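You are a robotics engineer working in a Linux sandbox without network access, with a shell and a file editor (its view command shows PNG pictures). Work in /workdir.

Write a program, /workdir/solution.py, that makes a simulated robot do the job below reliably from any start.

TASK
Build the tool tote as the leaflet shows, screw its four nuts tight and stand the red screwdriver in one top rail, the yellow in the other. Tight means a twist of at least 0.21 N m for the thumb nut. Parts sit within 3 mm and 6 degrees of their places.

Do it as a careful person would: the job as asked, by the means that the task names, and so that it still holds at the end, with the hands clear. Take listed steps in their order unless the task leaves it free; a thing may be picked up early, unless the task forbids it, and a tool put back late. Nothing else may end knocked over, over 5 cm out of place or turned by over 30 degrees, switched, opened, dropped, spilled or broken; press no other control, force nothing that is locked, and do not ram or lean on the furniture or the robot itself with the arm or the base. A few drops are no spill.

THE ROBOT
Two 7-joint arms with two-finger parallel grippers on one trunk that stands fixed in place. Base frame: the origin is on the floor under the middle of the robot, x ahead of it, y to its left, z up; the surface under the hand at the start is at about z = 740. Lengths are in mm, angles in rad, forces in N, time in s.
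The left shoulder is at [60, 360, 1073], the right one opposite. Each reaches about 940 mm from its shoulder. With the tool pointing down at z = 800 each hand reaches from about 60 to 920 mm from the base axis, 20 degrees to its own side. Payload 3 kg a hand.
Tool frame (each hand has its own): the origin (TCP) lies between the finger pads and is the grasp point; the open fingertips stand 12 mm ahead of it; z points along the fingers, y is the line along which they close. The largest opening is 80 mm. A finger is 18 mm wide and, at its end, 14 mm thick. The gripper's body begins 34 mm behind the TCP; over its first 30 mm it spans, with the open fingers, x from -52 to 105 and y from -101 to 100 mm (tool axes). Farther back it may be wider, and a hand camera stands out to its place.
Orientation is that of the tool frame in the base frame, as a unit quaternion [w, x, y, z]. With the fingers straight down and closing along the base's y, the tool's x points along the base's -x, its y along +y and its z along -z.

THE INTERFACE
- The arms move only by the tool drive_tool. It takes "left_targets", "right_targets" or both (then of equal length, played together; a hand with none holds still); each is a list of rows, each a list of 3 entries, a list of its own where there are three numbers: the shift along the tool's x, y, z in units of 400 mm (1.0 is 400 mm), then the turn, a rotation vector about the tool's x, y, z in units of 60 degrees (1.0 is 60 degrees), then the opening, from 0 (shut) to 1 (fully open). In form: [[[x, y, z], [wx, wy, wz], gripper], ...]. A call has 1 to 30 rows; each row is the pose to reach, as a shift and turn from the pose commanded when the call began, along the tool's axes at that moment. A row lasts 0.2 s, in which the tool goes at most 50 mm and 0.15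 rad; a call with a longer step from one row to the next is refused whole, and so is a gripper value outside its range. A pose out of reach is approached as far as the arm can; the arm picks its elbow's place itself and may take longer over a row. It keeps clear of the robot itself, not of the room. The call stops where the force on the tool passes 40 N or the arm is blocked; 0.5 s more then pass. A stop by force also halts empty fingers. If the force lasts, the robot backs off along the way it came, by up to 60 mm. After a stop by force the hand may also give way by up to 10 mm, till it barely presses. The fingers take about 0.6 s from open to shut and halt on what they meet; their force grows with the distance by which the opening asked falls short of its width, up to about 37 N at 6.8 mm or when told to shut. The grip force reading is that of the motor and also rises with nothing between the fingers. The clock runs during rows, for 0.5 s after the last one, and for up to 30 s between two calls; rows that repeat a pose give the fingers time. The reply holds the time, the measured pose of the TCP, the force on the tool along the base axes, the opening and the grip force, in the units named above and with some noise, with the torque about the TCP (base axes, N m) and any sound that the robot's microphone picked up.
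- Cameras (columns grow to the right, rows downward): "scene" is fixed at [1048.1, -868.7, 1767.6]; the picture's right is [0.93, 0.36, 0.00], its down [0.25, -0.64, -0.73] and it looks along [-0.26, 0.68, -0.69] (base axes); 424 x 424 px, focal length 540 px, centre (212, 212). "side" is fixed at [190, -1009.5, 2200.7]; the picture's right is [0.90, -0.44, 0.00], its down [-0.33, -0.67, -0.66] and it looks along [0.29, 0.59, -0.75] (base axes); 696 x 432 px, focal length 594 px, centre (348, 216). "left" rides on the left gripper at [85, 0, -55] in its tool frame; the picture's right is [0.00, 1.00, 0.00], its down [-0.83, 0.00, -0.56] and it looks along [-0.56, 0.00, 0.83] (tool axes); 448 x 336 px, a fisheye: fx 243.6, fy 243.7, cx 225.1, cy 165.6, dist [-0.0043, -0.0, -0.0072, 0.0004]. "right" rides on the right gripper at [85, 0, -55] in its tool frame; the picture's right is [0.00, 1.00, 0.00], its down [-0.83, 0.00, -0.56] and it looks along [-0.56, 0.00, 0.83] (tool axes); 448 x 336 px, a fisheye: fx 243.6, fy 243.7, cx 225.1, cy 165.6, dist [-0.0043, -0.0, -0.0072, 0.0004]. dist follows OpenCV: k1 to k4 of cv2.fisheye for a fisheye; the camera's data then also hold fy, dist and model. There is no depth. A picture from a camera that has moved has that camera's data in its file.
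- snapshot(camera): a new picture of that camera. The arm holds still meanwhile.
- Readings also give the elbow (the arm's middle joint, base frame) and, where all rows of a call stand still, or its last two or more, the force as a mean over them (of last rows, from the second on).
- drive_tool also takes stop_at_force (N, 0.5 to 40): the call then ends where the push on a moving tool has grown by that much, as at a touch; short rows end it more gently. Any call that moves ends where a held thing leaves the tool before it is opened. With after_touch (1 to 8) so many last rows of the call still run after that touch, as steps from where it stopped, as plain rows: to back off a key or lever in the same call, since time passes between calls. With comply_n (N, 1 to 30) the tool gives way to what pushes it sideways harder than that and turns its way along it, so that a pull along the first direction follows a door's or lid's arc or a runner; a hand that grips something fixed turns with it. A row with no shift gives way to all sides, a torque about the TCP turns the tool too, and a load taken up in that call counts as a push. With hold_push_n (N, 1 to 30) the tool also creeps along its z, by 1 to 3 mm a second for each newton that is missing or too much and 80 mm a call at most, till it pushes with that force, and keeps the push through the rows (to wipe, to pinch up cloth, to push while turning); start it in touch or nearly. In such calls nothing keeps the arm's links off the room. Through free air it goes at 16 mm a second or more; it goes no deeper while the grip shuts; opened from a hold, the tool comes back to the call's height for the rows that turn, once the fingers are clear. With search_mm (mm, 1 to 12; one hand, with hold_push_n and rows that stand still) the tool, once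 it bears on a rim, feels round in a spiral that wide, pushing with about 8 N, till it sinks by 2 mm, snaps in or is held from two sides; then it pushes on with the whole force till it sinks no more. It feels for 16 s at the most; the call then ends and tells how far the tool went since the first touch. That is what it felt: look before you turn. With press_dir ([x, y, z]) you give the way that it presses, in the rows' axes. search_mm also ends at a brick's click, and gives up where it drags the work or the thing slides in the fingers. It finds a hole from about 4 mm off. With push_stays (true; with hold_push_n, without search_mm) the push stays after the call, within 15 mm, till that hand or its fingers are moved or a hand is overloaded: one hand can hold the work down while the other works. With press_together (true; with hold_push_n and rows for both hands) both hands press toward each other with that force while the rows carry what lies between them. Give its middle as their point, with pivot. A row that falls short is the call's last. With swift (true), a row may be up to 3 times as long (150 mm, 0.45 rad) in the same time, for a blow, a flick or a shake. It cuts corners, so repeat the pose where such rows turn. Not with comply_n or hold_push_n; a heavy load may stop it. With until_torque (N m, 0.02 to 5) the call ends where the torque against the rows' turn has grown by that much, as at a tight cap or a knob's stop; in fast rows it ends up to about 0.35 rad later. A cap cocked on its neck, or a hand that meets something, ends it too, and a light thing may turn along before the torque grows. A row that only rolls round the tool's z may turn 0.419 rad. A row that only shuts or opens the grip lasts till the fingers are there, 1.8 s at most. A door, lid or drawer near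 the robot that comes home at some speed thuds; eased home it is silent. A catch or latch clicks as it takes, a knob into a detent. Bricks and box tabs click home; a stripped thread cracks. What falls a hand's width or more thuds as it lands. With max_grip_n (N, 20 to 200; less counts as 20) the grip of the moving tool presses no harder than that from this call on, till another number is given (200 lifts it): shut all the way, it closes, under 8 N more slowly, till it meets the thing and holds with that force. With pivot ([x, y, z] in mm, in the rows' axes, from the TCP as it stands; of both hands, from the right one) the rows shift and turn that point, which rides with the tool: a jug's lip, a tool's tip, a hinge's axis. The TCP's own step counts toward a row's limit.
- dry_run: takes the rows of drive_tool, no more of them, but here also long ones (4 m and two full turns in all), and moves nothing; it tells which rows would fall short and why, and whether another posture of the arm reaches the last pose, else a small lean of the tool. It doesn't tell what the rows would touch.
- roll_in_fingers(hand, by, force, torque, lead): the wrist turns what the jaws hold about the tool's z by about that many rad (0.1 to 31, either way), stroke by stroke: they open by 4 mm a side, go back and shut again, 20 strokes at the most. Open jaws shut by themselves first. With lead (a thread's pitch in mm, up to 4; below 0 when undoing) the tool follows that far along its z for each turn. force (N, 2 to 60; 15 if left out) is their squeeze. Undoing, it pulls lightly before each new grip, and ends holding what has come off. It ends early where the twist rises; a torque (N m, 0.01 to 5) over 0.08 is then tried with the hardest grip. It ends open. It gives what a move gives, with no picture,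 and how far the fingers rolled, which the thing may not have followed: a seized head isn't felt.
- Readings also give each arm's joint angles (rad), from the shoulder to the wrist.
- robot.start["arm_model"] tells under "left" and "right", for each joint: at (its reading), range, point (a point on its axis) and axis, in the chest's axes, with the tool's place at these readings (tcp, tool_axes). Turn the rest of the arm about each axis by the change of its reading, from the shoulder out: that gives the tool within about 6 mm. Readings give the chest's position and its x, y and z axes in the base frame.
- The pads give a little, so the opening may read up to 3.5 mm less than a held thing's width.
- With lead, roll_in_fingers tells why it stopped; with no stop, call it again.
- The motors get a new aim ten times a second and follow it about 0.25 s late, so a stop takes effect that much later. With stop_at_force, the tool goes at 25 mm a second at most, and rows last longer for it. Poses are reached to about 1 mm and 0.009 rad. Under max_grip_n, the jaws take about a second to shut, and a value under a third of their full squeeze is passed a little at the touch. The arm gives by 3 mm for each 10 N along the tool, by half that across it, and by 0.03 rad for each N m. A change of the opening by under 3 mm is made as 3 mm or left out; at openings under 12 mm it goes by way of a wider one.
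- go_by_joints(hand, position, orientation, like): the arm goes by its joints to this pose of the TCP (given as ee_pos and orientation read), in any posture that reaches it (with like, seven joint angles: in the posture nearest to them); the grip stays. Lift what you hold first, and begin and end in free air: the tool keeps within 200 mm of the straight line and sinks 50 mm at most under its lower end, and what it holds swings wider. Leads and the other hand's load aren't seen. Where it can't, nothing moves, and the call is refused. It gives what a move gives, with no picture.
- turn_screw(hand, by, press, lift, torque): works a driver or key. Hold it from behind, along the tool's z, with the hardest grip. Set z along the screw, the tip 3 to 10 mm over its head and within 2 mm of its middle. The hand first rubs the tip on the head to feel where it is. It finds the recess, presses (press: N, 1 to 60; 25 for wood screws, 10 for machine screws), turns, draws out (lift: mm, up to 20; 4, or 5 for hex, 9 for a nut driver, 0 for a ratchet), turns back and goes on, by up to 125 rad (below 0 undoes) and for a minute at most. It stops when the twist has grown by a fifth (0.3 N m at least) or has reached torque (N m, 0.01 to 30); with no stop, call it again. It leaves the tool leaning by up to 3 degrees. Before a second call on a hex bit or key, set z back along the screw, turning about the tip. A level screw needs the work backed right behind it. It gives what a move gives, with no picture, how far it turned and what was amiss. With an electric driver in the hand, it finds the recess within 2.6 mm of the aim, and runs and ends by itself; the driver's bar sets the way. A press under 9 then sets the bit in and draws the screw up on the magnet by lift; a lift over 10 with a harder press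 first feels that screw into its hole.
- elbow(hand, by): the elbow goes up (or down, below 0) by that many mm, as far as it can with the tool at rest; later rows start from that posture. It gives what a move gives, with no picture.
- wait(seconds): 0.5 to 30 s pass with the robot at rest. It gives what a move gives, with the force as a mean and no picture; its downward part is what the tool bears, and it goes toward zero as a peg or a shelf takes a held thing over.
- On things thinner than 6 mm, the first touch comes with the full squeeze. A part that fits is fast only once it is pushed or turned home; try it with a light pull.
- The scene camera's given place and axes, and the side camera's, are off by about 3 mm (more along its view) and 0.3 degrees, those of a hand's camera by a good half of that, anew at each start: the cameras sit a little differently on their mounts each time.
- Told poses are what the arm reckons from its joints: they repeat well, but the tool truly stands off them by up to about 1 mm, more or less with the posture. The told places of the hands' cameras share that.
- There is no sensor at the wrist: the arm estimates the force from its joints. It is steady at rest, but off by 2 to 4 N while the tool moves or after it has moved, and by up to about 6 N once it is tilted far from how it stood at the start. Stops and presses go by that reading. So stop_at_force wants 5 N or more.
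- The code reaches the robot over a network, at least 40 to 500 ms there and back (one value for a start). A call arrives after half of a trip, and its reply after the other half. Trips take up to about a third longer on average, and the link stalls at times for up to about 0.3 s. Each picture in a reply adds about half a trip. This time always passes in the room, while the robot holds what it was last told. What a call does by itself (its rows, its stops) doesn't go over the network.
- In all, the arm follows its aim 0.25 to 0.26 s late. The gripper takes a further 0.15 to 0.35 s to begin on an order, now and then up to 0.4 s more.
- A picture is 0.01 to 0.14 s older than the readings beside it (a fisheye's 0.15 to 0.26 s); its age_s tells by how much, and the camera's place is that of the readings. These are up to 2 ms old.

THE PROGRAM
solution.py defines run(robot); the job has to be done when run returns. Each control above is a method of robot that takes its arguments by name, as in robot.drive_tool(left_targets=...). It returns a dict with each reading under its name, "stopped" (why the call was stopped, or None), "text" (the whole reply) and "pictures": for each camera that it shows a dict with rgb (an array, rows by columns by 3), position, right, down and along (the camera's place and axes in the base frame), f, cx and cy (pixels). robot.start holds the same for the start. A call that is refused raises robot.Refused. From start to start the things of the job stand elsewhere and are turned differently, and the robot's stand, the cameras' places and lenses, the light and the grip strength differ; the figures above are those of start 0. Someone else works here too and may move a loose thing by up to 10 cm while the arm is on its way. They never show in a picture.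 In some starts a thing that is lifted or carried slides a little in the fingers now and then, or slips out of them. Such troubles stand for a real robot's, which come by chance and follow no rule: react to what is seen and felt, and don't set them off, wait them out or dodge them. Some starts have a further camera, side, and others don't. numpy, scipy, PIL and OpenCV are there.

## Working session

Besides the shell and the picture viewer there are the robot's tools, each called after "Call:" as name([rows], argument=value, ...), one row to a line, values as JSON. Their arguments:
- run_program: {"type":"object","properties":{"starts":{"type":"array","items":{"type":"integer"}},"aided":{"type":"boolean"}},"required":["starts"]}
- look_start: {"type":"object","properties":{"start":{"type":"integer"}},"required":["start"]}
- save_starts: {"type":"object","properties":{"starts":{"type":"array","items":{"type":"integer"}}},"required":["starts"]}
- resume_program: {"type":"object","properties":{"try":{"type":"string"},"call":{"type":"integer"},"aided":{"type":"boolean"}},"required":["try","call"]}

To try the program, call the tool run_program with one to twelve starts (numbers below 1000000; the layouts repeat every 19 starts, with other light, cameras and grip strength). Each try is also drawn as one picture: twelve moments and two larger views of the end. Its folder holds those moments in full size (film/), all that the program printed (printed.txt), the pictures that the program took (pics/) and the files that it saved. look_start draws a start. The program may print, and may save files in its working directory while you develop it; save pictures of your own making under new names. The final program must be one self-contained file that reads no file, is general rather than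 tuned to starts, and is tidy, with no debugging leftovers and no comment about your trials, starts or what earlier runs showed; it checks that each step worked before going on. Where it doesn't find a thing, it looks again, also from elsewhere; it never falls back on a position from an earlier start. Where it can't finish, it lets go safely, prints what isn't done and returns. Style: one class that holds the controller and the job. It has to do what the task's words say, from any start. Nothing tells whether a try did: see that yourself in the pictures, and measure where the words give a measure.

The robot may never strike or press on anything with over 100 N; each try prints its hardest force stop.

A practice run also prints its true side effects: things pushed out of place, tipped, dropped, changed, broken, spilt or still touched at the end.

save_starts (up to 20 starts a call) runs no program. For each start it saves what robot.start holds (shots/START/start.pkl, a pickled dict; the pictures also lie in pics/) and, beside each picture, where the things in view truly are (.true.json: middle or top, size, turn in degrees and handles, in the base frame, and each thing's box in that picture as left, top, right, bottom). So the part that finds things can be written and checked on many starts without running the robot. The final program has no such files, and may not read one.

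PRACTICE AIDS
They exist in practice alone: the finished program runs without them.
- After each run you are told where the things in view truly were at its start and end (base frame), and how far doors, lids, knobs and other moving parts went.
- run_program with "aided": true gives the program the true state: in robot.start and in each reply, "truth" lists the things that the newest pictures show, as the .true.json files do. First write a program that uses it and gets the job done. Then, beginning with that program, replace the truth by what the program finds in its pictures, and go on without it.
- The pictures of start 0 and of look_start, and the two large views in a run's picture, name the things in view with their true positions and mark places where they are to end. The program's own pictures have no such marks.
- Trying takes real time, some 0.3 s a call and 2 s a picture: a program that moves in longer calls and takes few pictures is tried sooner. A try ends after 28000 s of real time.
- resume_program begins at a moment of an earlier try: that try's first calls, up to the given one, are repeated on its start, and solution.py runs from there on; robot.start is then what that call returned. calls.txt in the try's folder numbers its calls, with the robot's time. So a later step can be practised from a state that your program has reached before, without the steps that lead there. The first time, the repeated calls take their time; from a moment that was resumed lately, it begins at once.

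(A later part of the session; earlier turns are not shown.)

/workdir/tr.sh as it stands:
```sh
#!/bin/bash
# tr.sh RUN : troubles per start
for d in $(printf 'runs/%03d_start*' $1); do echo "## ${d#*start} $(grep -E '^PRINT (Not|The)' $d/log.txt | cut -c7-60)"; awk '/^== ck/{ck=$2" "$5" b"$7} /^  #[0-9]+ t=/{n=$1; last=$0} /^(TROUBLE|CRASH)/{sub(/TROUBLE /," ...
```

Call:
run_program(starts=[100,101,102,103,104,105,106,107,108,109,110,111], aided=false)

```text
start 100: the program ran to its end; ended at 1845 s after 927 calls; force stops 0; side effects: none; picture: runs/025_start100/film.png
truly, at the start (base frame, mm): tote floor middle [790.0, 95.0, 793.0], turned 93.0 degrees; slotted corner post middle [618.0, -79.0, 777.0], turned -35.0 degrees; slotted corner post middle [632.0, 31.0, 777.0], turned 164.0 degrees; slotted corner post middle [637.0, -257.0, 777.0], turned 117.0 degrees; slotted corner post middle [717.0, -250.0, 777.0], turned -78.0 degrees; long side board middle [722.0, 425.0, 781.0], turned -88.0 degrees; short end board middle [597.0, 352.0, 781.0], turned -88.0 degrees; notched divider middle [661.0, 352.0, 783.0], turned -88.0 degrees; long side board middle [785.0, 427.0, 781.0], turned -88.0 degrees; short end board middle [594.0, 492.0, 781.0], turned -88.0 degrees; notched divider middle [657.0, 496.0, 783.0], turned -88.0 degrees; handle board middle [848.0, 429.0, 820.0], turned -88.0 degrees; top rail middle [762.0, -92.0, 745.0], turned 89.0 degrees; short screwdriver middle [889.0, -263.0, 812.0], turned -97.0 degrees; top rail middle [763.0, -172.0, 745.0], turned -90.0 degrees; short screwdriver middle [899.0, -176.0, 812.0], turned -97.0 degrees
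truly, at the end (base frame, mm): tote floor middle [640.0, 13.0, 793.0], turned 96.0 degrees; slotted corner post middle [592.0, -107.0, 791.0], turned 6.0 degrees; slotted corner post middle [569.0, 122.0, 791.0], turned 96.0 degrees; slotted corner post middle [712.0, -95.0, 791.0], turned -174.0 degrees; slotted corner post middle [689.0, 134.0, 791.0], turned -85.0 degrees; long side board middle [701.0, 20.0, 793.0], turned -84.0 degrees; short end board middle [653.0, -100.0, 793.0], turned -174.0 degrees; notched divider middle [638.0, 43.0, 791.0], turned -174.0 degrees; long side board middle [581.0, 8.0, 793.0], turned 96.0 degrees; short end board middle [628.0, 127.0, 793.0], turned -174.0 degrees; notched divider middle [644.0, -16.0, 791.0], turned -174.0 degrees; handle board middle [641.0, 14.0, 828.0], turned -84.0 degrees; top rail middle [630.0, 116.0, 833.0], turned 96.0 degrees; short screwdriver middle [650.0, -85.0, 845.0], turned -31.0 degrees; top rail middle [650.0, -90.0, 833.0], turned -84.0 degrees; short screwdriver middle [631.0, 112.0, 845.0], turned -121.0 degrees

start 101: the program ran to its end; ended at 2128 s after 1075 calls; force stops 0; side effects: none; picture: runs/025_start101/film.png
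truly, at the start (base frame, mm): tote floor middle [669.0, 160.0, 793.0], turned -178.0 degrees; slotted corner post middle [603.0, -269.0, 777.0], turned 131.0 degrees; slotted corner post middle [559.0, -106.0, 777.0], turned -33.0 degrees; slotted corner post middle [598.0, 20.0, 777.0], turned -101.0 degrees; slotted corner post middle [703.0, -263.0, 777.0], turned 159.0 degrees; long side board middle [719.0, 506.0, 781.0], turned -104.0 degrees; short end board middle [580.0, 470.0, 781.0], turned -104.0 degrees; notched divider middle [640.0, 452.0, 783.0], turned -104.0 degrees; long side board middle [780.0, 490.0, 781.0], turned -104.0 degrees; short end board middle [615.0, 605.0, 781.0], turned -104.0 degrees; notched divider middle [676.0, 592.0, 783.0], turned -104.0 degrees; handle board middle [841.0, 475.0, 820.0], turned -104.0 degrees; top rail middle [798.0, -27.0, 745.0], turned 117.0 degrees; short screwdriver middle [865.0, -224.0, 812.0], turned -125.0 degrees; top rail middle [686.0, -168.0, 745.0], turned 83.0 degrees; short screwdriver middle [915.0, -152.0, 812.0], turned -125.0 degrees
truly, at the end (base frame, mm): tote floor middle [619.0, -29.0, 793.0], turned -92.0 degrees; slotted corner post middle [563.0, 88.0, 791.0], turned 178.0 degrees; slotted corner post middle [674.0, -147.0, 791.0], turned 87.0 degrees; slotted corner post middle [683.0, 83.0, 791.0], turned -2.0 degrees; slotted corner post middle [554.0, -142.0, 791.0], turned -92.0 degrees; long side board middle [679.0, -31.0, 793.0], turned -92.0 degrees; short end board middle [622.0, 86.0, 793.0], turned 178.0 degrees; notched divider middle [620.0, 1.0, 791.0], turned 178.0 degrees; long side board middle [558.0, -26.0, 793.0], turned 88.0 degrees; short end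 board middle [614.0, -144.0, 793.0], turned 178.0 degrees; notched divider middle [617.0, -59.0, 791.0], turned 178.0 degrees; handle board middle [619.0, -29.0, 828.0], turned -93.0 degrees; top rail middle [623.0, 75.0, 833.0], turned 88.0 degrees; short screwdriver middle [623.0, 70.0, 845.0], turned 50.0 degrees; top rail middle [614.0, -133.0, 833.0], turned -92.0 degrees; short screwdriver middle [615.0, -128.0, 845.0], turned -37.0 degrees

start 102: the program ran to its end; ended at 2265 s after 1110 calls; force stops 0; side effects: none; picture: runs/025_start102/film.png
truly, at the start (base frame, mm): tote floor middle [766.0, 2.0, 793.0], turned -176.0 degrees; slotted corner post middle [888.0, -260.0, 777.0], turned -77.0 degrees; slotted corner post middle [567.0, -380.0, 777.0], turned 25.0 degrees; slotted corner post middle [655.0, -559.0, 777.0], turned -123.0 degrees; slotted corner post middle [587.0, -102.0, 777.0], turned -49.0 degrees; long side board middle [720.0, 280.0, 781.0], turned -76.0 degrees; short end board middle [614.0, 182.0, 781.0], turned -76.0 degrees; notched divider middle [676.0, 195.0, 783.0], turned -76.0 degrees; long side board middle [781.0, 296.0, 781.0], turned -76.0 degrees; short end board middle [581.0, 318.0, 781.0], turned -76.0 degrees; notched divider middle [641.0, 335.0, 783.0], turned -76.0 degrees; handle board middle [842.0, 311.0, 820.0], turned -76.0 degrees; top rail middle [704.0, -251.0, 745.0], turned 79.0 degrees; short screwdriver middle [773.0, -507.0, 812.0], turned -96.0 degrees; top rail middle [714.0, -347.0, 745.0], turned -93.0 degrees; short screwdriver middle [781.0, -420.0, 812.0], turned -96.0 degrees
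truly, at the end (base frame, mm): tote floor middle [619.0, -94.0, 793.0], turned -93.0 degrees; slotted corner post middle [686.0, 17.0, 791.0], turned 87.0 degrees; slotted corner post middle [672.0, -211.0, 791.0], turned 87.0 degrees; slotted corner post middle [566.0, 24.0, 791.0], turned -94.0 degrees; slotted corner post middle [553.0, -205.0, 791.0], turned -2.0 degrees; long side board middle [658.0, 263.0, 781.0], turned -75.0 degrees; short end board middle [612.0, -208.0, 793.0], turned -3.0 degrees; notched divider middle [661.0, 192.0, 783.0], turned -75.0 degrees; long side board middle [559.0, -90.0, 793.0], turned -93.0 degrees; short end board middle [626.0, 20.0, 793.0], turned -3.0 degrees; notched divider middle [627.0, 332.0, 783.0], turned -76.0 degrees; handle board middle [829.0, 309.0, 820.0], turned -75.0 degrees; top rail middle [612.0, -422.0, 745.0], turned 60.0 degrees; short screwdriver middle [773.0, -507.0, 812.0], turned -96.0 degrees; top rail middle [714.0, -347.0, 745.0], turned -93.0 degrees; short screwdriver middle [781.0, -420.0, 812.0], turned -96.0 degrees

start 103: the program ran to its end; ended at 2070 s after 995 calls; force stops 0; side effects: none; picture: runs/025_start103/film.png
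truly, at the start (base frame, mm): tote floor middle [736.0, 52.0, 793.0], turned -89.0 degrees; slotted corner post middle [611.0, -176.0, 777.0], turned -24.0 degrees; slotted corner post middle [650.0, -284.0, 777.0], turned -35.0 degrees; slotted corner post middle [903.0, -133.0, 777.0], turned 110.0 degrees; slotted corner post middle [618.0, -472.0, 777.0], turned 133.0 degrees; long side board middle [744.0, 372.0, 781.0], turned -77.0 degrees; short end board middle [636.0, 276.0, 781.0], turned -77.0 degrees; notched divider middle [698.0, 288.0, 783.0], turned -77.0 degrees; long side board middle [805.0, 385.0, 781.0], turned -77.0 degrees; short end board middle [605.0, 413.0, 781.0], turned -77.0 degrees; notched divider middle [667.0, 428.0, 783.0], turned -77.0 degrees; handle board middle [867.0, 399.0, 820.0], turned -77.0 degrees; top rail middle [744.0, -187.0, 745.0], turned -103.0 degrees; short screwdriver middle [951.0, -326.0, 812.0], turned -92.0 degrees; top rail middle [906.0, -450.0, 745.0], turned -88.0 degrees; short screwdriver middle [953.0, -238.0, 812.0], turned -92.0 degrees
truly, at the end (base frame, mm): tote floor middle [641.0, 14.0, 793.0], turned -82.0 degrees; slotted corner post middle [597.0, -108.0, 791.0], turned 9.0 degrees; slotted corner post middle [716.0, -91.0, 791.0], turned 8.0 degrees; slotted corner post middle [685.0, 136.0, 791.0], turned -172.0 degrees; slotted corner post middle [566.0, 120.0, 791.0], turned 98.0 degrees; long side board middle [582.0, 6.0, 793.0], turned -82.0 degrees; short end board middle [658.0, -99.0, 793.0], turned 8.0 degrees; notched divider middle [645.0, -15.0, 791.0], turned 8.0 degrees; long side board middle [701.0, 23.0, 793.0], turned -82.0 degrees; short end board middle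 [625.0, 128.0, 793.0], turned 8.0 degrees; notched divider middle [637.0, 44.0, 791.0], turned -172.0 degrees; handle board middle [641.0, 14.0, 828.0], turned -82.0 degrees; top rail middle [656.0, -88.0, 833.0], turned -82.0 degrees; short screwdriver middle [627.0, 112.0, 845.0], turned -128.0 degrees; top rail middle [627.0, 117.0, 833.0], turned 98.0 degrees; short screwdriver middle [656.0, -84.0, 845.0], turned 6.0 degrees

start 104: the program ran to its end; ended at 2085 s after 1049 calls; force stops 0; side effects: none; picture: runs/025_start104/film.png
truly, at the start (base frame, mm): tote floor middle [737.0, 170.0, 793.0], turned -17.0 degrees; slotted corner post middle [669.0, 13.0, 777.0], turned -82.0 degrees; slotted corner post middle [654.0, -226.0, 777.0], turned -80.0 degrees; slotted corner post middle [588.0, -165.0, 777.0], turned -130.0 degrees; slotted corner post middle [755.0, -360.0, 777.0], turned 58.0 degrees; long side board middle [714.0, 475.0, 781.0], turned -98.0 degrees; short end board middle [579.0, 423.0, 781.0], turned -98.0 degrees; notched divider middle [641.0, 412.0, 783.0], turned -98.0 degrees; long side board middle [776.0, 467.0, 781.0], turned -98.0 degrees; short end board middle [598.0, 562.0, 781.0], turned -98.0 degrees; notched divider middle [661.0, 555.0, 783.0], turned -98.0 degrees; handle board middle [839.0, 458.0, 820.0], turned -98.0 degrees; top rail middle [847.0, -51.0, 745.0], turned 87.0 degrees; short screwdriver middle [801.0, -287.0, 812.0], turned -82.0 degrees; top rail middle [667.0, -92.0, 745.0], turned -94.0 degrees; short screwdriver middle [789.0, -201.0, 812.0], turned -82.0 degrees
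truly, at the end (base frame, mm): tote floor middle [632.0, -30.0, 793.0], turned 86.0 degrees; slotted corner post middle [564.0, -140.0, 791.0], turned -4.0 degrees; slotted corner post middle [581.0, 89.0, 791.0], turned -4.0 degrees; slotted corner post middle [683.0, -149.0, 791.0], turned -4.0 degrees; slotted corner post middle [701.0, 80.0, 791.0], turned 175.0 degrees; long side board middle [573.0, -25.0, 793.0], turned -94.0 degrees; short end board middle [624.0, -144.0, 793.0], turned 175.0 degrees; notched divider middle [635.0, 0.0, 791.0], turned 176.0 degrees; long side board middle [692.0, -34.0, 793.0], turned 85.0 degrees; short end board middle [641.0, 84.0, 793.0], turned 176.0 degrees; notched divider middle [630.0, -60.0, 791.0], turned 176.0 degrees; handle board middle [633.0, -30.0, 828.0], turned -94.0 degrees; top rail middle [640.0, 74.0, 833.0], turned 86.0 degrees; short screwdriver middle [640.0, 69.0, 845.0], turned -55.0 degrees; top rail middle [624.0, -134.0, 833.0], turned -94.0 degrees; short screwdriver middle [625.0, -129.0, 845.0], turned -11.0 degrees

start 105: the program ran to its end; ended at 1932 s after 924 calls; force stops 0; side effects: none; picture: runs/025_start105/film.png
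truly, at the start (base frame, mm): tote floor middle [730.0, 150.0, 793.0], turned -90.0 degrees; slotted corner post middle [679.0, -78.0, 777.0], turned 157.0 degrees; slotted corner post middle [638.0, -293.0, 777.0], turned -124.0 degrees; slotted corner post middle [736.0, -240.0, 777.0], turned 173.0 degrees; slotted corner post middle [667.0, -224.0, 777.0], turned 103.0 degrees; long side board middle [763.0, 471.0, 781.0], turned -85.0 degrees; short end board middle [643.0, 391.0, 781.0], turned -85.0 degrees; notched divider middle [706.0, 394.0, 783.0], turned -85.0 degrees; long side board middle [826.0, 476.0, 781.0], turned -85.0 degrees; short end board middle [632.0, 530.0, 781.0], turned -85.0 degrees; notched divider middle [694.0, 537.0, 783.0], turned -85.0 degrees; handle board middle [889.0, 481.0, 820.0], turned -85.0 degrees; top rail middle [573.0, 215.0, 745.0], turned -176.0 degrees; short screwdriver middle [831.0, -189.0, 812.0], turned -104.0 degrees; top rail middle [590.0, -141.0, 745.0], turned 170.0 degrees; short screwdriver middle [852.0, -104.0, 812.0], turned -104.0 degrees
truly, at the end (base frame, mm): tote floor middle [610.0, -8.0, 793.0], turned -89.0 degrees; slotted corner post middle [552.0, -124.0, 791.0], turned -180.0 degrees; slotted corner post middle [548.0, 105.0, 791.0], turned -89.0 degrees; slotted corner post middle [672.0, -122.0, 791.0], turned -178.0 degrees; slotted corner post middle [668.0, 108.0, 791.0], turned -179.0 degrees; long side board middle [550.0, -9.0, 793.0], turned -89.0 degrees; short end board middle [607.0, 106.0, 793.0], turned 1.0 degrees; notched divider middle [611.0, -38.0, 791.0], turned -179.0 degrees; long side board middle [669.0, -6.0, 793.0], turned -89.0 degrees; short end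 board middle [613.0, -122.0, 793.0], turned 1.0 degrees; notched divider middle [609.0, 22.0, 791.0], turned -179.0 degrees; handle board middle [610.0, -8.0, 828.0], turned -89.0 degrees; top rail middle [612.0, -112.0, 833.0], turned -89.0 degrees; short screwdriver middle [612.0, -107.0, 845.0], turned -58.0 degrees; top rail middle [608.0, 96.0, 833.0], turned 91.0 degrees; short screwdriver middle [608.0, 91.0, 845.0], turned -133.0 degrees

start 106: the program ran to its end; ended at 1555 s after 817 calls; force stops 0; side effects: none; picture: runs/025_start106/film.png
truly, at the start (base frame, mm): tote floor middle [758.0, 44.0, 793.0], turned 176.0 degrees; slotted corner post middle [577.0, -143.0, 777.0], turned -82.0 degrees; slotted corner post middle [662.0, -325.0, 777.0], turned 31.0 degrees; slotted corner post middle [584.0, -85.0, 777.0], turned 176.0 degrees; slotted corner post middle [726.0, -328.0, 777.0], turned 35.0 degrees; long side board middle [718.0, 333.0, 781.0], turned -74.0 degrees; short end board middle [616.0, 231.0, 781.0], turned -74.0 degrees; notched divider middle [677.0, 246.0, 783.0], turned -74.0 degrees; long side board middle [779.0, 350.0, 781.0], turned -74.0 degrees; short end board middle [578.0, 366.0, 781.0], turned -74.0 degrees; notched divider middle [638.0, 385.0, 783.0], turned -74.0 degrees; handle board middle [839.0, 367.0, 820.0], turned -74.0 degrees; top rail middle [757.0, -140.0, 745.0], turned 109.0 degrees; short screwdriver middle [861.0, -343.0, 812.0], turned -114.0 degrees; top rail middle [711.0, -242.0, 745.0], turned -88.0 degrees; short screwdriver middle [896.0, -263.0, 812.0], turned -114.0 degrees
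truly, at the end (base frame, mm): tote floor middle [639.0, -35.0, 793.0], turned -94.0 degrees; slotted corner post middle [572.0, -146.0, 791.0], turned -4.0 degrees; slotted corner post middle [587.0, 84.0, 791.0], turned -4.0 degrees; slotted corner post middle [691.0, -153.0, 791.0], turned -94.0 degrees; slotted corner post middle [707.0, 75.0, 791.0], turned 86.0 degrees; long side board middle [699.0, -38.0, 793.0], turned -94.0 degrees; short end board middle [632.0, -149.0, 793.0], turned -3.0 degrees; notched divider middle [641.0, -5.0, 791.0], turned -3.0 degrees; long side board middle [579.0, -32.0, 793.0], turned -94.0 degrees; short end board middle [646.0, 79.0, 793.0], turned -4.0 degrees; notched divider middle [637.0, -65.0, 791.0], turned -4.0 degrees; handle board middle [639.0, -35.0, 828.0], turned -94.0 degrees; top rail middle [633.0, -139.0, 833.0], turned -94.0 degrees; short screwdriver middle [633.0, -134.0, 845.0], turned -57.0 degrees; top rail middle [646.0, 69.0, 833.0], turned 86.0 degrees; short screwdriver middle [646.0, 64.0, 845.0], turned -132.0 degrees

start 107: the program ran to its end; ended at 1968 s after 833 calls; force stops 0; side effects: none; picture: runs/025_start107/film.png
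truly, at the start (base frame, mm): tote floor middle [732.0, 120.0, 793.0], turned -12.0 degrees; slotted corner post middle [563.0, -350.0, 777.0], turned 36.0 degrees; slotted corner post middle [879.0, -197.0, 777.0], turned 178.0 degrees; slotted corner post middle [776.0, -472.0, 777.0], turned -131.0 degrees; slotted corner post middle [723.0, -360.0, 777.0], turned -8.0 degrees; long side board middle [742.0, 401.0, 781.0], turned -99.0 degrees; short end board middle [607.0, 351.0, 781.0], turned -99.0 degrees; notched divider middle [669.0, 340.0, 783.0], turned -99.0 degrees; long side board middle [804.0, 392.0, 781.0], turned -99.0 degrees; short end board middle [628.0, 489.0, 781.0], turned -99.0 degrees; notched divider middle [690.0, 482.0, 783.0], turned -99.0 degrees; handle board middle [867.0, 383.0, 820.0], turned -99.0 degrees; top rail middle [701.0, -74.0, 745.0], turned -73.0 degrees; short screwdriver middle [917.0, -366.0, 812.0], turned -93.0 degrees; top rail middle [772.0, -232.0, 745.0], turned -91.0 degrees; short screwdriver middle [922.0, -278.0, 812.0], turned -93.0 degrees
truly, at the end (base frame, mm): tote floor middle [666.0, 14.0, 793.0], turned -62.0 degrees; slotted corner post middle [664.0, 144.0, 791.0], turned 28.0 degrees; slotted corner post middle [774.0, -58.0, 791.0], turned -62.0 degrees; slotted corner post middle [668.0, -115.0, 791.0], turned -152.0 degrees; slotted corner post middle [559.0, 86.0, 791.0], turned -61.0 degrees; long side board middle [719.0, 43.0, 793.0], turned -61.0 degrees; short end board middle [611.0, 114.0, 793.0], turned -151.0 degrees; notched divider middle [681.0, -12.0, 791.0], turned -151.0 degrees; long side board middle [615.0, -15.0, 793.0], turned 118.0 degrees; short end board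 middle [721.0, -86.0, 793.0], turned -151.0 degrees; notched divider middle [652.0, 41.0, 791.0], turned -151.0 degrees; handle board middle [667.0, 14.0, 828.0], turned 118.0 degrees; top rail middle [716.0, -78.0, 833.0], turned -62.0 degrees; short screwdriver middle [620.0, 101.0, 845.0], turned -170.0 degrees; top rail middle [617.0, 105.0, 833.0], turned 119.0 degrees; short screwdriver middle [714.0, -73.0, 845.0], turned 26.0 degrees

start 108: the program ran to its end; ended at 1818 s after 812 calls; force stops 0; side effects: none; picture: runs/025_start108/film.png
truly, at the start (base frame, mm): tote floor middle [722.0, 66.0, 793.0], turned -178.0 degrees; slotted corner post middle [842.0, -368.0, 777.0], turned -21.0 degrees; slotted corner post middle [861.0, -72.0, 777.0], turned 2.0 degrees; slotted corner post middle [590.0, -376.0, 777.0], turned -169.0 degrees; slotted corner post middle [782.0, -74.0, 777.0], turned -127.0 degrees; long side board middle [718.0, 339.0, 781.0], turned -94.0 degrees; short end board middle [588.0, 278.0, 781.0], turned -94.0 degrees; notched divider middle [650.0, 272.0, 783.0], turned -94.0 degrees; long side board middle [781.0, 335.0, 781.0], turned -94.0 degrees; short end board middle [597.0, 418.0, 781.0], turned -94.0 degrees; notched divider middle [660.0, 415.0, 783.0], turned -94.0 degrees; handle board middle [844.0, 331.0, 820.0], turned -94.0 degrees; top rail middle [784.0, -169.0, 745.0], turned 95.0 degrees; short screwdriver middle [927.0, -315.0, 812.0], turned -76.0 degrees; top rail middle [719.0, -301.0, 745.0], turned 150.0 degrees; short screwdriver middle [906.0, -230.0, 812.0], turned -76.0 degrees
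truly, at the end (base frame, mm): tote floor middle [663.0, 13.0, 793.0], turned -75.0 degrees; slotted corner post middle [576.0, 108.0, 791.0], turned -75.0 degrees; slotted corner post middle [692.0, 139.0, 791.0], turned -75.0 degrees; slotted corner post middle [751.0, -83.0, 791.0], turned -75.0 degrees; slotted corner post middle [635.0, -114.0, 791.0], turned -74.0 degrees; long side board middle [722.0, 29.0, 793.0], turned -75.0 degrees; short end board middle [694.0, -97.0, 793.0], turned -165.0 degrees; notched divider middle [672.0, -16.0, 791.0], turned -165.0 degrees; long side board middle [606.0, -3.0, 793.0], turned 105.0 degrees; short end board middle [634.0, 123.0, 793.0], turned -165.0 degrees; notched divider middle [656.0, 42.0, 791.0], turned -165.0 degrees; handle board middle [664.0, 13.0, 828.0], turned -75.0 degrees; top rail middle [690.0, -87.0, 833.0], turned -75.0 degrees; short screwdriver middle [638.0, 108.0, 845.0], turned -151.0 degrees; top rail middle [636.0, 113.0, 833.0], turned 105.0 degrees; short screwdriver middle [690.0, -83.0, 845.0], turned 13.0 degrees

start 109: the program ran to its end; ended at 1938 s after 890 calls; force stops 0; side effects: none; picture: runs/025_start109/film.png
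truly, at the start (base frame, mm): tote floor middle [788.0, -76.0, 793.0], turned -101.0 degrees; slotted corner post middle [574.0, 94.0, 777.0], turned 155.0 degrees; slotted corner post middle [558.0, -257.0, 777.0], turned 177.0 degrees; slotted corner post middle [617.0, -288.0, 777.0], turned 73.0 degrees; slotted corner post middle [567.0, -376.0, 777.0], turned 168.0 degrees; long side board middle [738.0, 299.0, 781.0], turned -101.0 degrees; short end board middle [601.0, 253.0, 781.0], turned -101.0 degrees; notched divider middle [663.0, 240.0, 783.0], turned -101.0 degrees; long side board middle [800.0, 287.0, 781.0], turned -101.0 degrees; short end board middle [627.0, 391.0, 781.0], turned -101.0 degrees; notched divider middle [689.0, 381.0, 783.0], turned -101.0 degrees; handle board middle [862.0, 276.0, 820.0], turned -101.0 degrees; top rail middle [573.0, -54.0, 745.0], turned 12.0 degrees; short screwdriver middle [736.0, -452.0, 812.0], turned -116.0 degrees; top rail middle [803.0, -283.0, 745.0], turned -84.0 degrees; short screwdriver middle [775.0, -373.0, 812.0], turned -116.0 degrees
truly, at the end (base frame, mm): tote floor middle [641.0, -18.0, 793.0], turned -84.0 degrees; slotted corner post middle [569.0, 90.0, 791.0], turned -174.0 degrees; slotted corner post middle [713.0, -125.0, 791.0], turned -174.0 degrees; slotted corner post middle [594.0, -139.0, 791.0], turned 96.0 degrees; slotted corner post middle [688.0, 103.0, 791.0], turned -174.0 degrees; long side board middle [582.0, -23.0, 793.0], turned -84.0 degrees; short end board middle [628.0, 96.0, 793.0], turned -173.0 degrees; notched divider middle [645.0, -47.0, 791.0], turned -174.0 degrees; long side board middle [700.0, -10.0, 793.0], turned 96.0 degrees; short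 end board middle [655.0, -131.0, 793.0], turned -173.0 degrees; notched divider middle [638.0, 12.0, 791.0], turned -173.0 degrees; handle board middle [641.0, -17.0, 828.0], turned -84.0 degrees; top rail middle [630.0, 86.0, 833.0], turned 97.0 degrees; short screwdriver middle [652.0, -116.0, 845.0], turned -49.0 degrees; top rail middle [653.0, -121.0, 833.0], turned -84.0 degrees; short screwdriver middle [631.0, 81.0, 845.0], turned -170.0 degrees

start 110: the program ran to its end; ended at 1508 s after 802 calls; force stops 0; side effects: none; picture: runs/025_start110/film.png
truly, at the start (base frame, mm): tote floor middle [705.0, 18.0, 793.0], turned -86.0 degrees; slotted corner post middle [761.0, -348.0, 777.0], turned -98.0 degrees; slotted corner post middle [580.0, -133.0, 777.0], turned -79.0 degrees; slotted corner post middle [864.0, -149.0, 777.0], turned -126.0 degrees; slotted corner post middle [672.0, -407.0, 777.0], turned -94.0 degrees; long side board middle [742.0, 342.0, 781.0], turned -78.0 degrees; short end board middle [634.0, 247.0, 781.0], turned -78.0 degrees; notched divider middle [696.0, 259.0, 783.0], turned -78.0 degrees; long side board middle [803.0, 356.0, 781.0], turned -78.0 degrees; short end board middle [604.0, 384.0, 781.0], turned -78.0 degrees; notched divider middle [665.0, 399.0, 783.0], turned -78.0 degrees; handle board middle [865.0, 369.0, 820.0], turned -78.0 degrees; top rail middle [735.0, -191.0, 745.0], turned 79.0 degrees; short screwdriver middle [929.0, -360.0, 812.0], turned -96.0 degrees; top rail middle [723.0, -282.0, 745.0], turned -89.0 degrees; short screwdriver middle [939.0, -272.0, 812.0], turned -96.0 degrees
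truly, at the end (base frame, mm): tote floor middle [620.0, 13.0, 793.0], turned -92.0 degrees; slotted corner post middle [676.0, -104.0, 791.0], turned -92.0 degrees; slotted corner post middle [565.0, 130.0, 791.0], turned -92.0 degrees; slotted corner post middle [685.0, 126.0, 791.0], turned -92.0 degrees; slotted corner post middle [556.0, -100.0, 791.0], turned -91.0 degrees; long side board middle [561.0, 16.0, 793.0], turned -92.0 degrees; short end board middle [617.0, -101.0, 793.0], turned -2.0 degrees; notched divider middle [619.0, -17.0, 791.0], turned -2.0 degrees; long side board middle [680.0, 12.0, 793.0], turned -92.0 degrees; short end board middle [624.0, 128.0, 793.0], turned -2.0 degrees; notched divider middle [621.0, 43.0, 791.0], turned -2.0 degrees; handle board middle [621.0, 13.0, 828.0], turned -92.0 degrees; top rail middle [624.0, 117.0, 833.0], turned 88.0 degrees; short screwdriver middle [617.0, -86.0, 845.0], turned -23.0 degrees; top rail middle [617.0, -91.0, 833.0], turned -92.0 degrees; short screwdriver middle [624.0, 113.0, 845.0], turned -129.0 degrees

start 111: the program ran to its end; ended at 2180 s after 1258 calls; force stops 0; side effects: none; picture: runs/025_start111/film.png
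truly, at the start (base frame, mm): tote floor middle [705.0, 59.0, 793.0], turned 14.0 degrees; slotted corner post middle [593.0, -344.0, 777.0], turned -168.0 degrees; slotted corner post middle [577.0, -216.0, 777.0], turned -6.0 degrees; slotted corner post middle [679.0, -443.0, 777.0], turned 164.0 degrees; slotted corner post middle [618.0, -137.0, 777.0], turned 64.0 degrees; long side board middle [710.0, 360.0, 781.0], turned -94.0 degrees; short end board middle [580.0, 298.0, 781.0], turned -94.0 degrees; notched divider middle [643.0, 292.0, 783.0], turned -94.0 degrees; long side board middle [773.0, 356.0, 781.0], turned -94.0 degrees; short end board middle [589.0, 438.0, 781.0], turned -94.0 degrees; notched divider middle [652.0, 436.0, 783.0], turned -94.0 degrees; handle board middle [836.0, 352.0, 820.0], turned -94.0 degrees; top rail middle [749.0, -115.0, 745.0], turned 89.0 degrees; short screwdriver middle [929.0, -311.0, 812.0], turned -90.0 degrees; top rail middle [715.0, -250.0, 745.0], turned 145.0 degrees; short screwdriver middle [929.0, -223.0, 812.0], turned -90.0 degrees
truly, at the end (base frame, mm): tote floor middle [637.0, -9.0, 793.0], turned 86.0 degrees; slotted corner post middle [586.0, 110.0, 791.0], turned 176.0 degrees; slotted corner post middle [569.0, -120.0, 791.0], turned 86.0 degrees; slotted corner post middle [706.0, 101.0, 791.0], turned 176.0 degrees; slotted corner post middle [688.0, -128.0, 791.0], turned 86.0 degrees; long side board middle [697.0, -14.0, 793.0], turned -94.0 degrees; short end board middle [630.0, -123.0, 793.0], turned -4.0 degrees; notched divider middle [639.0, 21.0, 791.0], turned -4.0 degrees; long side board middle [578.0, -6.0, 793.0], turned 86.0 degrees; short end board middle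 [645.0, 105.0, 793.0], turned -4.0 degrees; notched divider middle [635.0, -39.0, 791.0], turned 176.0 degrees; handle board middle [637.0, -10.0, 828.0], turned -94.0 degrees; top rail middle [630.0, -113.0, 833.0], turned -94.0 degrees; short screwdriver middle [929.0, -311.0, 812.0], turned -90.0 degrees; top rail middle [645.0, 95.0, 833.0], turned 86.0 degrees; short screwdriver middle [929.0, -223.0, 812.0], turned -90.0 degrees
```

```bash
cd /workdir && ./tr.sh 25; cat lg.sh; cat bt.sh
```

```text
## 100 The tote is built.
  ck11 t=471.7 b4 #250 a short board slipped out of the fingers put_in>bring_over>travel>drive>check_grips
## 101 The tote is built.
  ck17 t=795.5 b11 #483 a top rail does not go into its place put_in
  ck20 t=977.1 b12 #549 a top rail slipped out of the fingers put_in>bring_over>travel>drive>check_grips
  ck27 t=1872.7 b17 #958 a red screwdriver slipped out of the fingers put_in>bring_over>travel>drive>check_grips
## 102 Not done: 1 x long board, 2 x divider, 1 x handle boar
  ck8 t=389.1 b6 #236 a long board slipped out of the fingers put_in>bring_over>travel>drive>check_grips
  ck9 t=494.9 b6 #285 the fingers did not close on a long board <genexpr>>rescue>pick>take_hold
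  ck13 t=661.4 b7 #368 a long board can't be brought to its place step
  ck13 t=661.4 b7 #477 not all parts can be found take_stock>survey++++++
## 103 The tote is built.
  ck8 t=418.6 b4 #208 a short board slipped out of the fingers put_in>line_up>settle>move>drive>check_grips
## 104 The tote is built.
  ck5 t=265.5 b2 #146 a thumb nut slipped out of the fingers bring_floor>clear_way>put_aside>set_down>travel>drive>check_grips
  ck23 t=995.2 b10 #534 a handle board slipped out of the fingers put_in>bring_over>travel>drive>check_grips
## 105 The tote is built.
  ck2 t=214.6 b2 #100 a top rail is not where it was bring_floor>clear_way>put_aside>pick>take_hold>come_to>sight
## 106 The tote is built.
## 107 The tote is built.
## 108 The tote is built.
## 109 The tote is built.
## 110 The tote is built.
## 111 Not done: 1 x thumb nut, 1 x red screwdriver, 1 x yell
  ck13 t=591.1 b9 #361 a divider slipped out of the fingers put_in>bring_over>travel>drive>check_grips
  ck21 t=898.1 b13 #530 a thumb nut slipped out of the fingers set_nut>bring_over>travel>drive>check_grips+
  ck25 t=1369.1 b15 #761 a thumb nut is not where it was set_nut>bring_over>pick>take_hold>come_to>sight
  ck26 t=1439.5 b15 #812 a thumb nut slipped out of the fingers set_nut>bring_over>travel>drive>check_grips
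  ck28 t=1695.9 b16 #940 a thumb nut is not where it was set_nut>bring_over>pick>take_hold>come_to>sight+++++++
#!/bin/bash
# lg.sh RUN START FROM_PATTERN [NLINES] : compact log
f=$(printf 'runs/%03d_start%d/log.txt' $1 $2)
grep -A${4:-40} -m1 -- "$3" $f | sed -e 's/  #/#/' -e 's/ drive / /' -e 's/stopped in row \([0-9]*\) (\w* hand): the force on the tool changed by as much.*/STOP r\1/' -e 's/ T=\[[^]]*\]//' -e 's/, /,/g' | cut -c1-${5:-170}
#!/bin/bash
# bt.sh RUN START PATTERN N [K]: N lines before the K-th trouble that matches
f=$(printf 'runs/%03d_start%d/log.txt' $1 $2)
n=$(grep -n "^TROUBLE.*$3" $f | sed -n "${5:-1}p" | cut -d: -f1)
sed -n "$((n-$4-1)),$((n-2))p" $f | sed -e 's/  #/#/' -e 's/ drive / /' -e 's/stopped in row \([0-9]*\) (\w* hand): the force on the tool changed by as much.*/STOP r\1/' -e 's/ T=\[[^]]*\]//' -e 's/, /,/g' -e 's/  */ /g' | cut -c1-150
```

```bash
cd /workdir && grep -n -E "^(== ck|TROUBLE|board|rack fits|close|again|find|seated|tote again)" runs/025_start102/log.txt | sed -n '20,110p' | cut -c1-170
```

```text
77:== ck0 call 55 t=90.1 built 0 cpu 34
112:seated post [-0.55 -0.55 -0.62 -0.08  0.51  0.08] 0.77
113:== ck1 call 79 t=156.6 built 1 cpu 35
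143:seated post [-0.47  0.15 -0.33 -0.11  0.72 -0.31] 0.76
144:== ck2 call 98 t=186.5 built 2 cpu 35
164:== ck3 call 113 t=208.7 built 2 cpu 37
182:== ck4 call 127 t=235.4 built 2 cpu 37
214:seated post [-0.09 -0.49 -0.79 -0.84 -0.15 -0.19] 0.74
215:== ck5 call 148 t=268.7 built 3 cpu 38
250:seated post [-0.17 -0.06 -0.4   0.07  0.65 -0.17] 0.81
251:== ck6 call 171 t=305.4 built 4 cpu 39
292:seated short [ 0.03  0.21  0.86 -0.34  0.28  0.2 ] 0.7
293:== ck7 call 196 t=345.9 built 5 cpu 40
339:seated short [-0.   -0.28 -0.51  0.37  0.3  -0.06] 0.67
340:== ck8 call 226 t=389.1 built 6 cpu 42
356:TROUBLE a long board slipped out of the fingers build>step>put_in>bring_over>travel>drive>check_grips
393:tote again [ 0.34 -2.29  0.   -0.   -0.    0.03] 0.65
394:find handle [0.13, 0.11, 0.46, 0.16, 0.13, 0.16, 0.17, 0.11, 0.11, 0.12]
395:rack fits [0.6, 0.6, 0.33]
396:seated long [ 0.12  1.18 -0.26 -4.54 -0.09  0.37] 0.26
397:seated long [-0.01  1.34 -5.74 -3.62  0.2   0.17] 0.25
398:board long 0.0
399:board long 0.91
400:board divider 0.65
401:board divider 0.76
402:board handle 0.69
403:find rail [0.91, 0.81]
404:find nut [0.93, 0.62, 0.88, 0.82]
405:find red [0.21, 0.07]
406:find yellow [0.12]
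412:close long [(array([669., 265., 782.]), 29, 0.69), (array([669., 265., 780.]), 30, 0.72)]
413:== ck9 call 277 t=494.9 built 6 cpu 90
425:TROUBLE the fingers did not close on a long board build>step><genexpr>>rescue>pick>take_hold
463:tote again [-0.12  0.27  0.    0.   -0.   -0.01] 0.62
464:find handle [0.13, 0.29, 0.11, 0.14, 0.16, 0.12, 0.13, 0.14, 0.1, 0.16]
465:rack fits [0.39, 0.62, 0.21]
466:seated long [-0.71  1.29  1.94 -4.35 -0.41  0.64] 0.27
467:seated long [ 0.01  1.36 -2.72 -3.4   0.06 -0.63] 0.3
468:board long 0.0
469:board long 0.88
470:board divider 0.7
471:board divider 0.72
472:board handle 0.69
473:find rail [0.91, 0.79]
474:find nut [1.0, 0.69, 0.87, 0.86]
475:find red [0.19, 0.06]
476:find yellow [0.11]
482:close long [(array([659., 264., 779.]), 5, 0.67), (array([659., 264., 779.]), 5, 0.69)]
483:== ck10 call 327 t=602.5 built 6 cpu 139
499:== ck11 call 338 t=621.4 built 6 cpu 139
551:seated long [ 0.   -0.33 -0.45  0.13 -0.28  0.04] 0.75
552:== ck12 call 370 t=661.4 built 7 cpu 141
553:== ck13 call 370 t=661.4 built 7 cpu 141
555:TROUBLE a long board can't be brought to its place build>step
596:tote again [-0.31 -1.91  0.   -0.    0.    0.07] 0.57
597:find handle [0.11, 0.49, 0.14, 0.12, 0.17, 0.15]
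598:rack fits [0.59, 0.59, 0.3]
599:seated long [ 0.01  1.38 -5.08 -3.68 -0.61 -0.47] 0.23
600:board long 0.0
601:board long 0.0
602:board divider 0.66
603:board divider 0.82
604:board handle 0.7
605:find rail [0.86, 0.7]
606:find nut [0.9, 0.67, 0.89, 0.83]
607:find red [0.21, 0.08]
608:find yellow [0.11]
645:tote again [-0.11 -0.24  0.    0.   -0.   -0.04] 0.61
646:find handle [0.38, 0.12]
647:rack fits [0.61, 0.61, 0.3]
648:seated long [ 0.96  1.53 15.5  -0.97  1.04  0.12] 0.35
649:board long 0.0
650:board long 0.0
651:board divider 0.74
652:board divider 0.82
653:board handle 0.73
654:find rail [0.86, 0.74]
655:find nut [0.9, 0.89, 0.81, 0.85]
656:find red [0.17]
657:find yellow [0.12]
692:tote again [-0.  0.  0. -0.  0.  0.] 0.61
693:find handle [0.4, 0.17]
694:rack fits [0.61, 0.61, 0.41]
695:seated long [ 0.43  1.39 14.75 -0.92  1.55 -0.  ] 0.34
696:board long 0.0
697:board long 0.0
698:board divider 0.75
699:board divider 0.79
700:board handle 0.74
701:find rail [0.86, 0.74]
702:find nut [0.88, 0.89, 0.84, 0.81]
```

View /workdir/runs/025_start102/film.png

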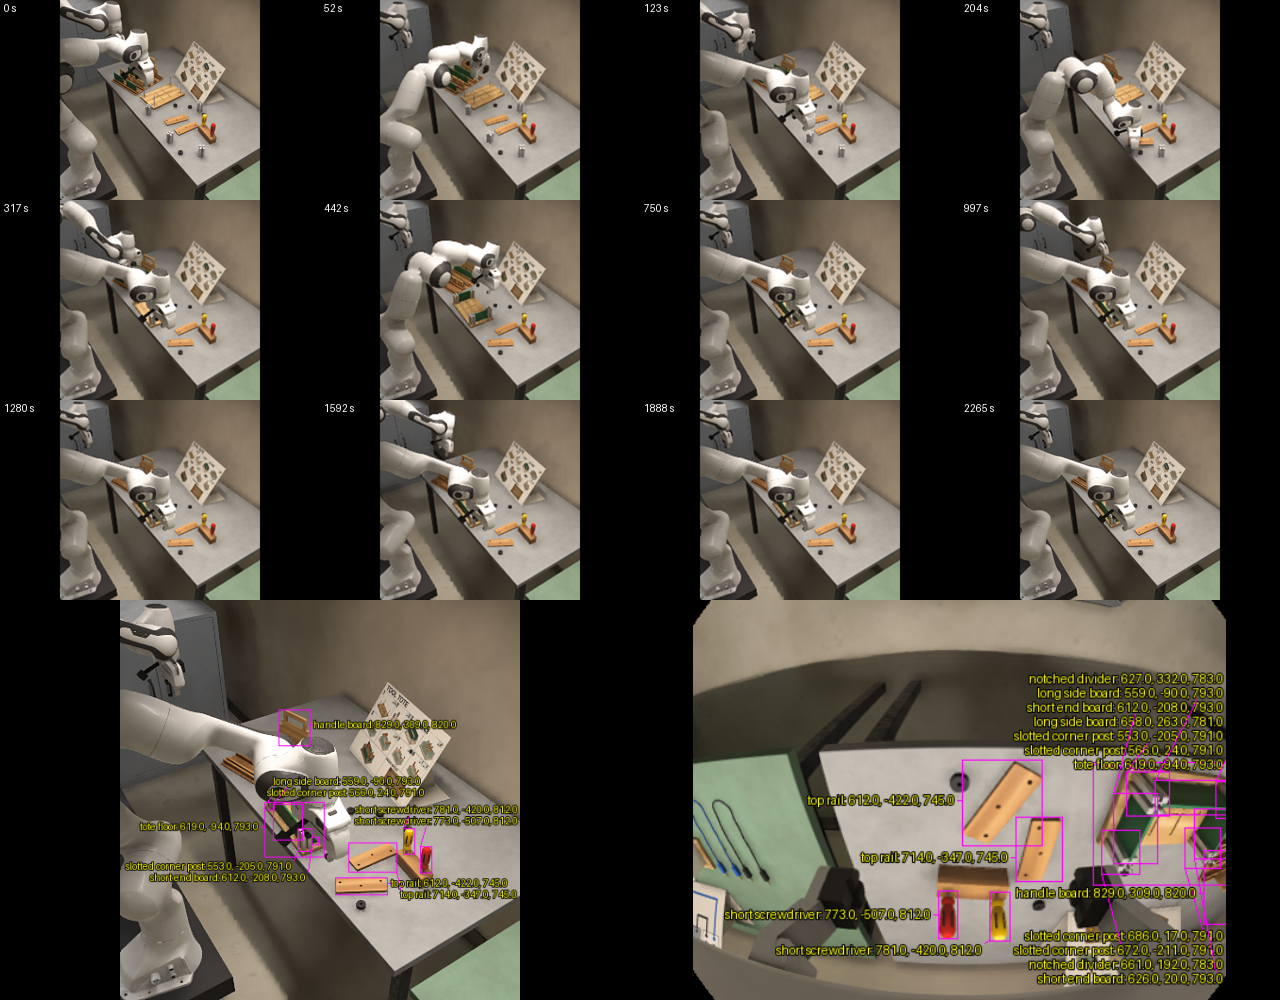

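```bash
cd /workdir && ./bt.sh 25 102 "did not close" 11; echo; ./bt.sh 25 102 "slipped" 6; echo ----; grep -n -E "^(== ck|TROUBLE|close|again|find nut|seated nut|sight nut)" runs/025_start111/log.txt | sed -n '/ck21/,$p' | head -70 | cut -c1-210
```

```text
== ck9 call 277 t=494.9 built 6 cpu 90
#278 t=500.0 l [20] p=[642.8,305.8,911.2] F=[-0.2,-0.1,-0.6] w=46.0 g=0.1 
#279 pic 87 left
sight long [-0.32 0.09 -0.31 -0.63 -0.35 0.18] 0.75 [0.15 0.2 0.64 0.35 0.23 0.12]
#280 t=501.7 l [5] p=[643.8,305.9,846.4] F=[1.4,-1.1,0.5] w=46.0 g=0.1 
#281 pic 88 left
sight long [-1.41 0.05 0.12 -0.1 0.1 -0.07] 0.7 [0.16 0.2 0.64 0.36 0.23 0.13]
#282 t=502.6 l [1] p=[643.9,307.6,829.1] F=[-0.2,0.1,-0.1] w=46.0 g=0.0 
#283 t=505.5 l [12,np.int64(8)] p=[643.9,307.1,801.6] F=[0.7,0.2,1.4] w=46.0 g=0.1 
#284 t=511.3 l [2] p=[645.8,307.7,804.0] F=[3.7,0.1,2.6] w=15.2 g=22.3 
#285 t=513.0 l [6] p=[643.8,307.7,808.7] F=[1.3,-1.1,-2.7] w=14.8 g=22.3 

sight long [-0.46 -0.38 -0.2 -0.82 0.01 -0.1 ] 0.86 [0.25 0.24 0.29 0.2 0.1 0.04]
#232 t=400.1 l [1] p=[709.2,323.3,834.7] F=[0.0,0.0,1.7] w=28.1 g=0.2 
#233 t=403.1 l [12,np.int64(8)] p=[709.6,323.1,806.2] F=[-1.1,0.6,0.9] w=28.1 g=0.0 
#234 t=404.4 l [2] p=[709.6,323.1,806.3] F=[-1.3,0.4,0.5] w=6.2 g=21.8 
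#235 t=405.6 l [3] p=[708.9,323.2,828.1] F=[0.1,-0.2,-0.4] w=6.2 g=22.3 
#236 t=407.4 l [18] p=[667.8,220.4,913.1] F=[0.0,-0.7,0.7] w=0.0 g=16.0 stopped in row 5 (left hand): the held thing left the tool; the commanded pose
----
802:== ck21 call 521 t=898.1 built 13 cpu 106
806:sight nut [-0.05 -0.19 -0.    0.   -0.    0.  ] 0.7 [0.13 0.17 0.29 0.1  0.1  0.  ]
809:sight nut [ 0.05  0.03  0.01  0.01  0.   -0.  ] 0.87 [0.12 0.18 0.24 0.1  0.1  0.  ]
816:TROUBLE a thumb nut slipped out of the fingers build>step>set_nut>bring_over>travel>drive>check_grips
855:seated nut [-1.48  0.94 -8.32 -0.43 -0.63 -0.  ] 0.22
856:seated nut [ 1.33  0.55 -9.35 -0.4   0.61 -0.  ] 0.26
857:seated nut [-1.89  0.9  -9.97 -0.28 -1.08  0.  ] 0.3
858:seated nut [-0.44 -1.8   4.08  1.36  0.01 -0.  ] 0.24
859:find nut [0.93, 0.92, 0.81, 0.43]
868:close nut [(array([ 736., -198.,  748.]), 0, 0.56), (array([ 736., -198.,  748.]), 0, 0.55), (array([ 737., -198.,  748.]), 180, 0.55), (array([ 737., -198.,  748.]), 180, 0.54)]
869:== ck22 call 572 t=981.3 built 13 cpu 116
873:sight nut [-0.25  0.16 -0.01 -0.    0.    0.  ] 0.73 [0.15 0.15 0.29 0.1  0.1  0.  ]
876:sight nut [-0.21 -0.27  0.02 -0.   -0.   -0.  ] 0.84 [0.15 0.16 0.24 0.1  0.1  0.  ]
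883:TROUBLE a thumb nut slipped out of the fingers build>step>set_nut>bring_over>travel>drive>check_grips
924:seated nut [-0.23  1.64 -6.69 -0.91 -0.14 -0.  ] 0.22
925:seated nut [ -0.94   0.57 -12.49  -0.34  -1.2    0.  ] 0.26
926:seated nut [-2.21  0.26 -8.18 -0.45 -1.38  0.  ] 0.31
927:seated nut [ 0.43 -0.52  6.92 -0.07  0.74  0.  ] 0.14
928:find nut [0.93, 0.94, 0.87, 0.44]
935:close nut [(array([ 657., -307.,  748.]), 0, 0.81), (array([ 657., -307.,  748.]), 0, 0.8), (array([ 657., -307.,  753.]), 176, 0.6), (array([ 657., -307.,  753.]), 172, 0.63)]
936:== ck23 call 623 t=1064.6 built 13 cpu 126
940:sight nut [-0.08  0.22  0.03 -0.   -0.    0.  ] 0.75 [0.13 0.17 0.29 0.1  0.1  0.  ]
943:sight nut [-0.38 -0.34 -0.03 -0.    0.    0.  ] 0.8 [0.12 0.18 0.24 0.1  0.1  0.  ]
1045:== ck24 call 690 t=1216.6 built 14 cpu 134
1050:sight nut [-0.13  0.   -0.01  0.    0.    0.  ] 0.75 [0.13 0.17 0.29 0.1  0.1  0.  ]
1053:sight nut [-0.01  0.15 -0.01 -0.   -0.    0.  ] 0.82 [0.13 0.18 0.24 0.1  0.1  0.  ]
1153:== ck25 call 757 t=1369.1 built 15 cpu 139
1158:sight nut [ 0.2   0.11 -0.01  0.   -0.    0.  ] 0.79 [0.15 0.15 0.29 0.1  0.1  0.  ]
1161:sight nut [ 0.82 -0.06  0.01 -0.    0.   -0.  ] 0.14 [0.33 0.39 0.3  0.1  0.1  0.  ]
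1163:TROUBLE a thumb nut is not where it was build>step>set_nut>bring_over>pick>take_hold>come_to>sight
1202:seated nut [-1.63  1.1  -8.37 -0.55 -0.46 -0.  ] 0.28
1203:seated nut [ 0.25 -1.45 -1.96  0.37 -1.18 -0.  ] 0.24
1204:find nut [0.8, 0.43]
1211:close nut [(array([ 830., -487.,  748.]), 0, 0.8), (array([ 830., -487.,  748.]), 0, 0.8), (array([ 830., -487.,  753.]), 177, 0.59), (array([ 830., -487.,  754.]), 173, 0.59)]
1212:== ck26 call 803 t=1439.5 built 15 cpu 146
1216:sight nut [ 0.49  0.55 -0.   -0.   -0.    0.  ] 0.77 [0.15 0.16 0.29 0.1  0.1  0.  ]
1219:sight nut [-0.15 -0.07 -0.04 -0.    0.    0.  ] 0.78 [0.15 0.16 0.24 0.1  0.1  0.  ]
1226:TROUBLE a thumb nut slipped out of the fingers build>step>set_nut>bring_over>travel>drive>check_grips
1266:seated nut [-0.1   1.74 -6.4  -0.88 -0.1  -0.  ] 0.22
1267:seated nut [-0.11 -1.27 -1.32  0.75 -0.81 -0.  ] 0.24
1268:find nut [0.88, 0.45]
1275:close nut [(array([ 784., -370.,  748.]), 0, 0.81), (array([ 784., -370.,  748.]), 0, 0.8), (array([ 784., -370.,  753.]), 176, 0.59), (array([ 784., -370.,  754.]), 174, 0.61)]
1276:== ck27 call 853 t=1517.1 built 15 cpu 152
1280:sight nut [ 0.31 -0.04  0.01 -0.   -0.    0.  ] 0.78 [0.15 0.15 0.29 0.1  0.1  0.  ]
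1283:sight nut [-0.02  0.04  0.02 -0.   -0.   -0.  ] 0.92 [0.15 0.16 0.24 0.1  0.1  0.  ]
1411:== ck28 call 936 t=1695.9 built 16 cpu 155
1416:sight nut [ 2.42  0.04 -0.09  0.    0.    0.  ] 0.54 [0.2  0.12 0.29 0.1  0.1  0.  ]
1419:sight nut [ 0.7  -0.49 -0.1  -0.   -0.    0.  ] 0.3 [0.22 0.16 0.29 0.1  0.1  0.  ]
1421:TROUBLE a thumb nut is not where it was build>step>set_nut>bring_over>pick>take_hold>come_to>sight
1461:seated nut [-0.14 -1.79 -2.38  0.39  0.27 -0.  ] 0.24
1462:find nut [0.47]
1465:== ck29 call 979 t=1756.8 built 16 cpu 160
1472:sight nut [ 2.46  0.34 -0.09 -0.    0.    0.  ] 0.56 [0.2  0.14 0.3  0.1  0.1  0.  ]
1475:sight nut [ 0.83 -1.68 -0.08  0.    0.    0.  ] 0.34 [0.24 0.17 0.29 0.1  0.1  0.  ]
1477:TROUBLE a thumb nut is not where it was build>step>set_nut>bring_over>pick>take_hold>come_to>sight
1519:seated nut [-0.05 -1.93 -3.72 -0.01 -0.44  0.  ] 0.21
1520:find nut [0.46]
1523:== ck30 call 1024 t=1823.7 built 16 cpu 164
1528:sight nut [ 2.58  0.27 -0.09 -0.    0.    0.  ] 0.64 [0.2  0.12 0.3  0.1  0.1  0.  ]
1531:sight nut [ 0.77 -1.06 -0.1   0.    0.    0.  ] 0.33 [0.23 0.16 0.29 0.1  0.1  0.  ]
1533:TROUBLE a thumb nut is not where it was build>step>set_nut>bring_over>pick>take_hold>come_to>sight
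1573:seated nut [ 1.08 -1.36  5.31  0.62  1.27  0.  ] 0.22
1574:find nut [0.45]
1577:== ck31 call 1067 t=1887.7 built 16 cpu 168
1584:sight nut [ 2.65  1.22 -0.11 -0.    0.    0.  ] 0.59 [0.19 0.13 0.29 0.1  0.1  0.  ]
1587:sight nut [ 0.91 -0.75 -0.11  0.    0.    0.  ] 0.31 [0.22 0.14 0.29 0.1  0.1  0.  ]
1589:TROUBLE a thumb nut is not where it was build>step>set_nut>bring_over>pick>take_hold>come_to>sight
1631:seated nut [ 1.58 -1.24  5.17  0.31  0.72 -0.  ] 0.21
1632:find nut [0.47]
1635:== ck32 call 1112 t=1955.4 built 16 cpu 173
```

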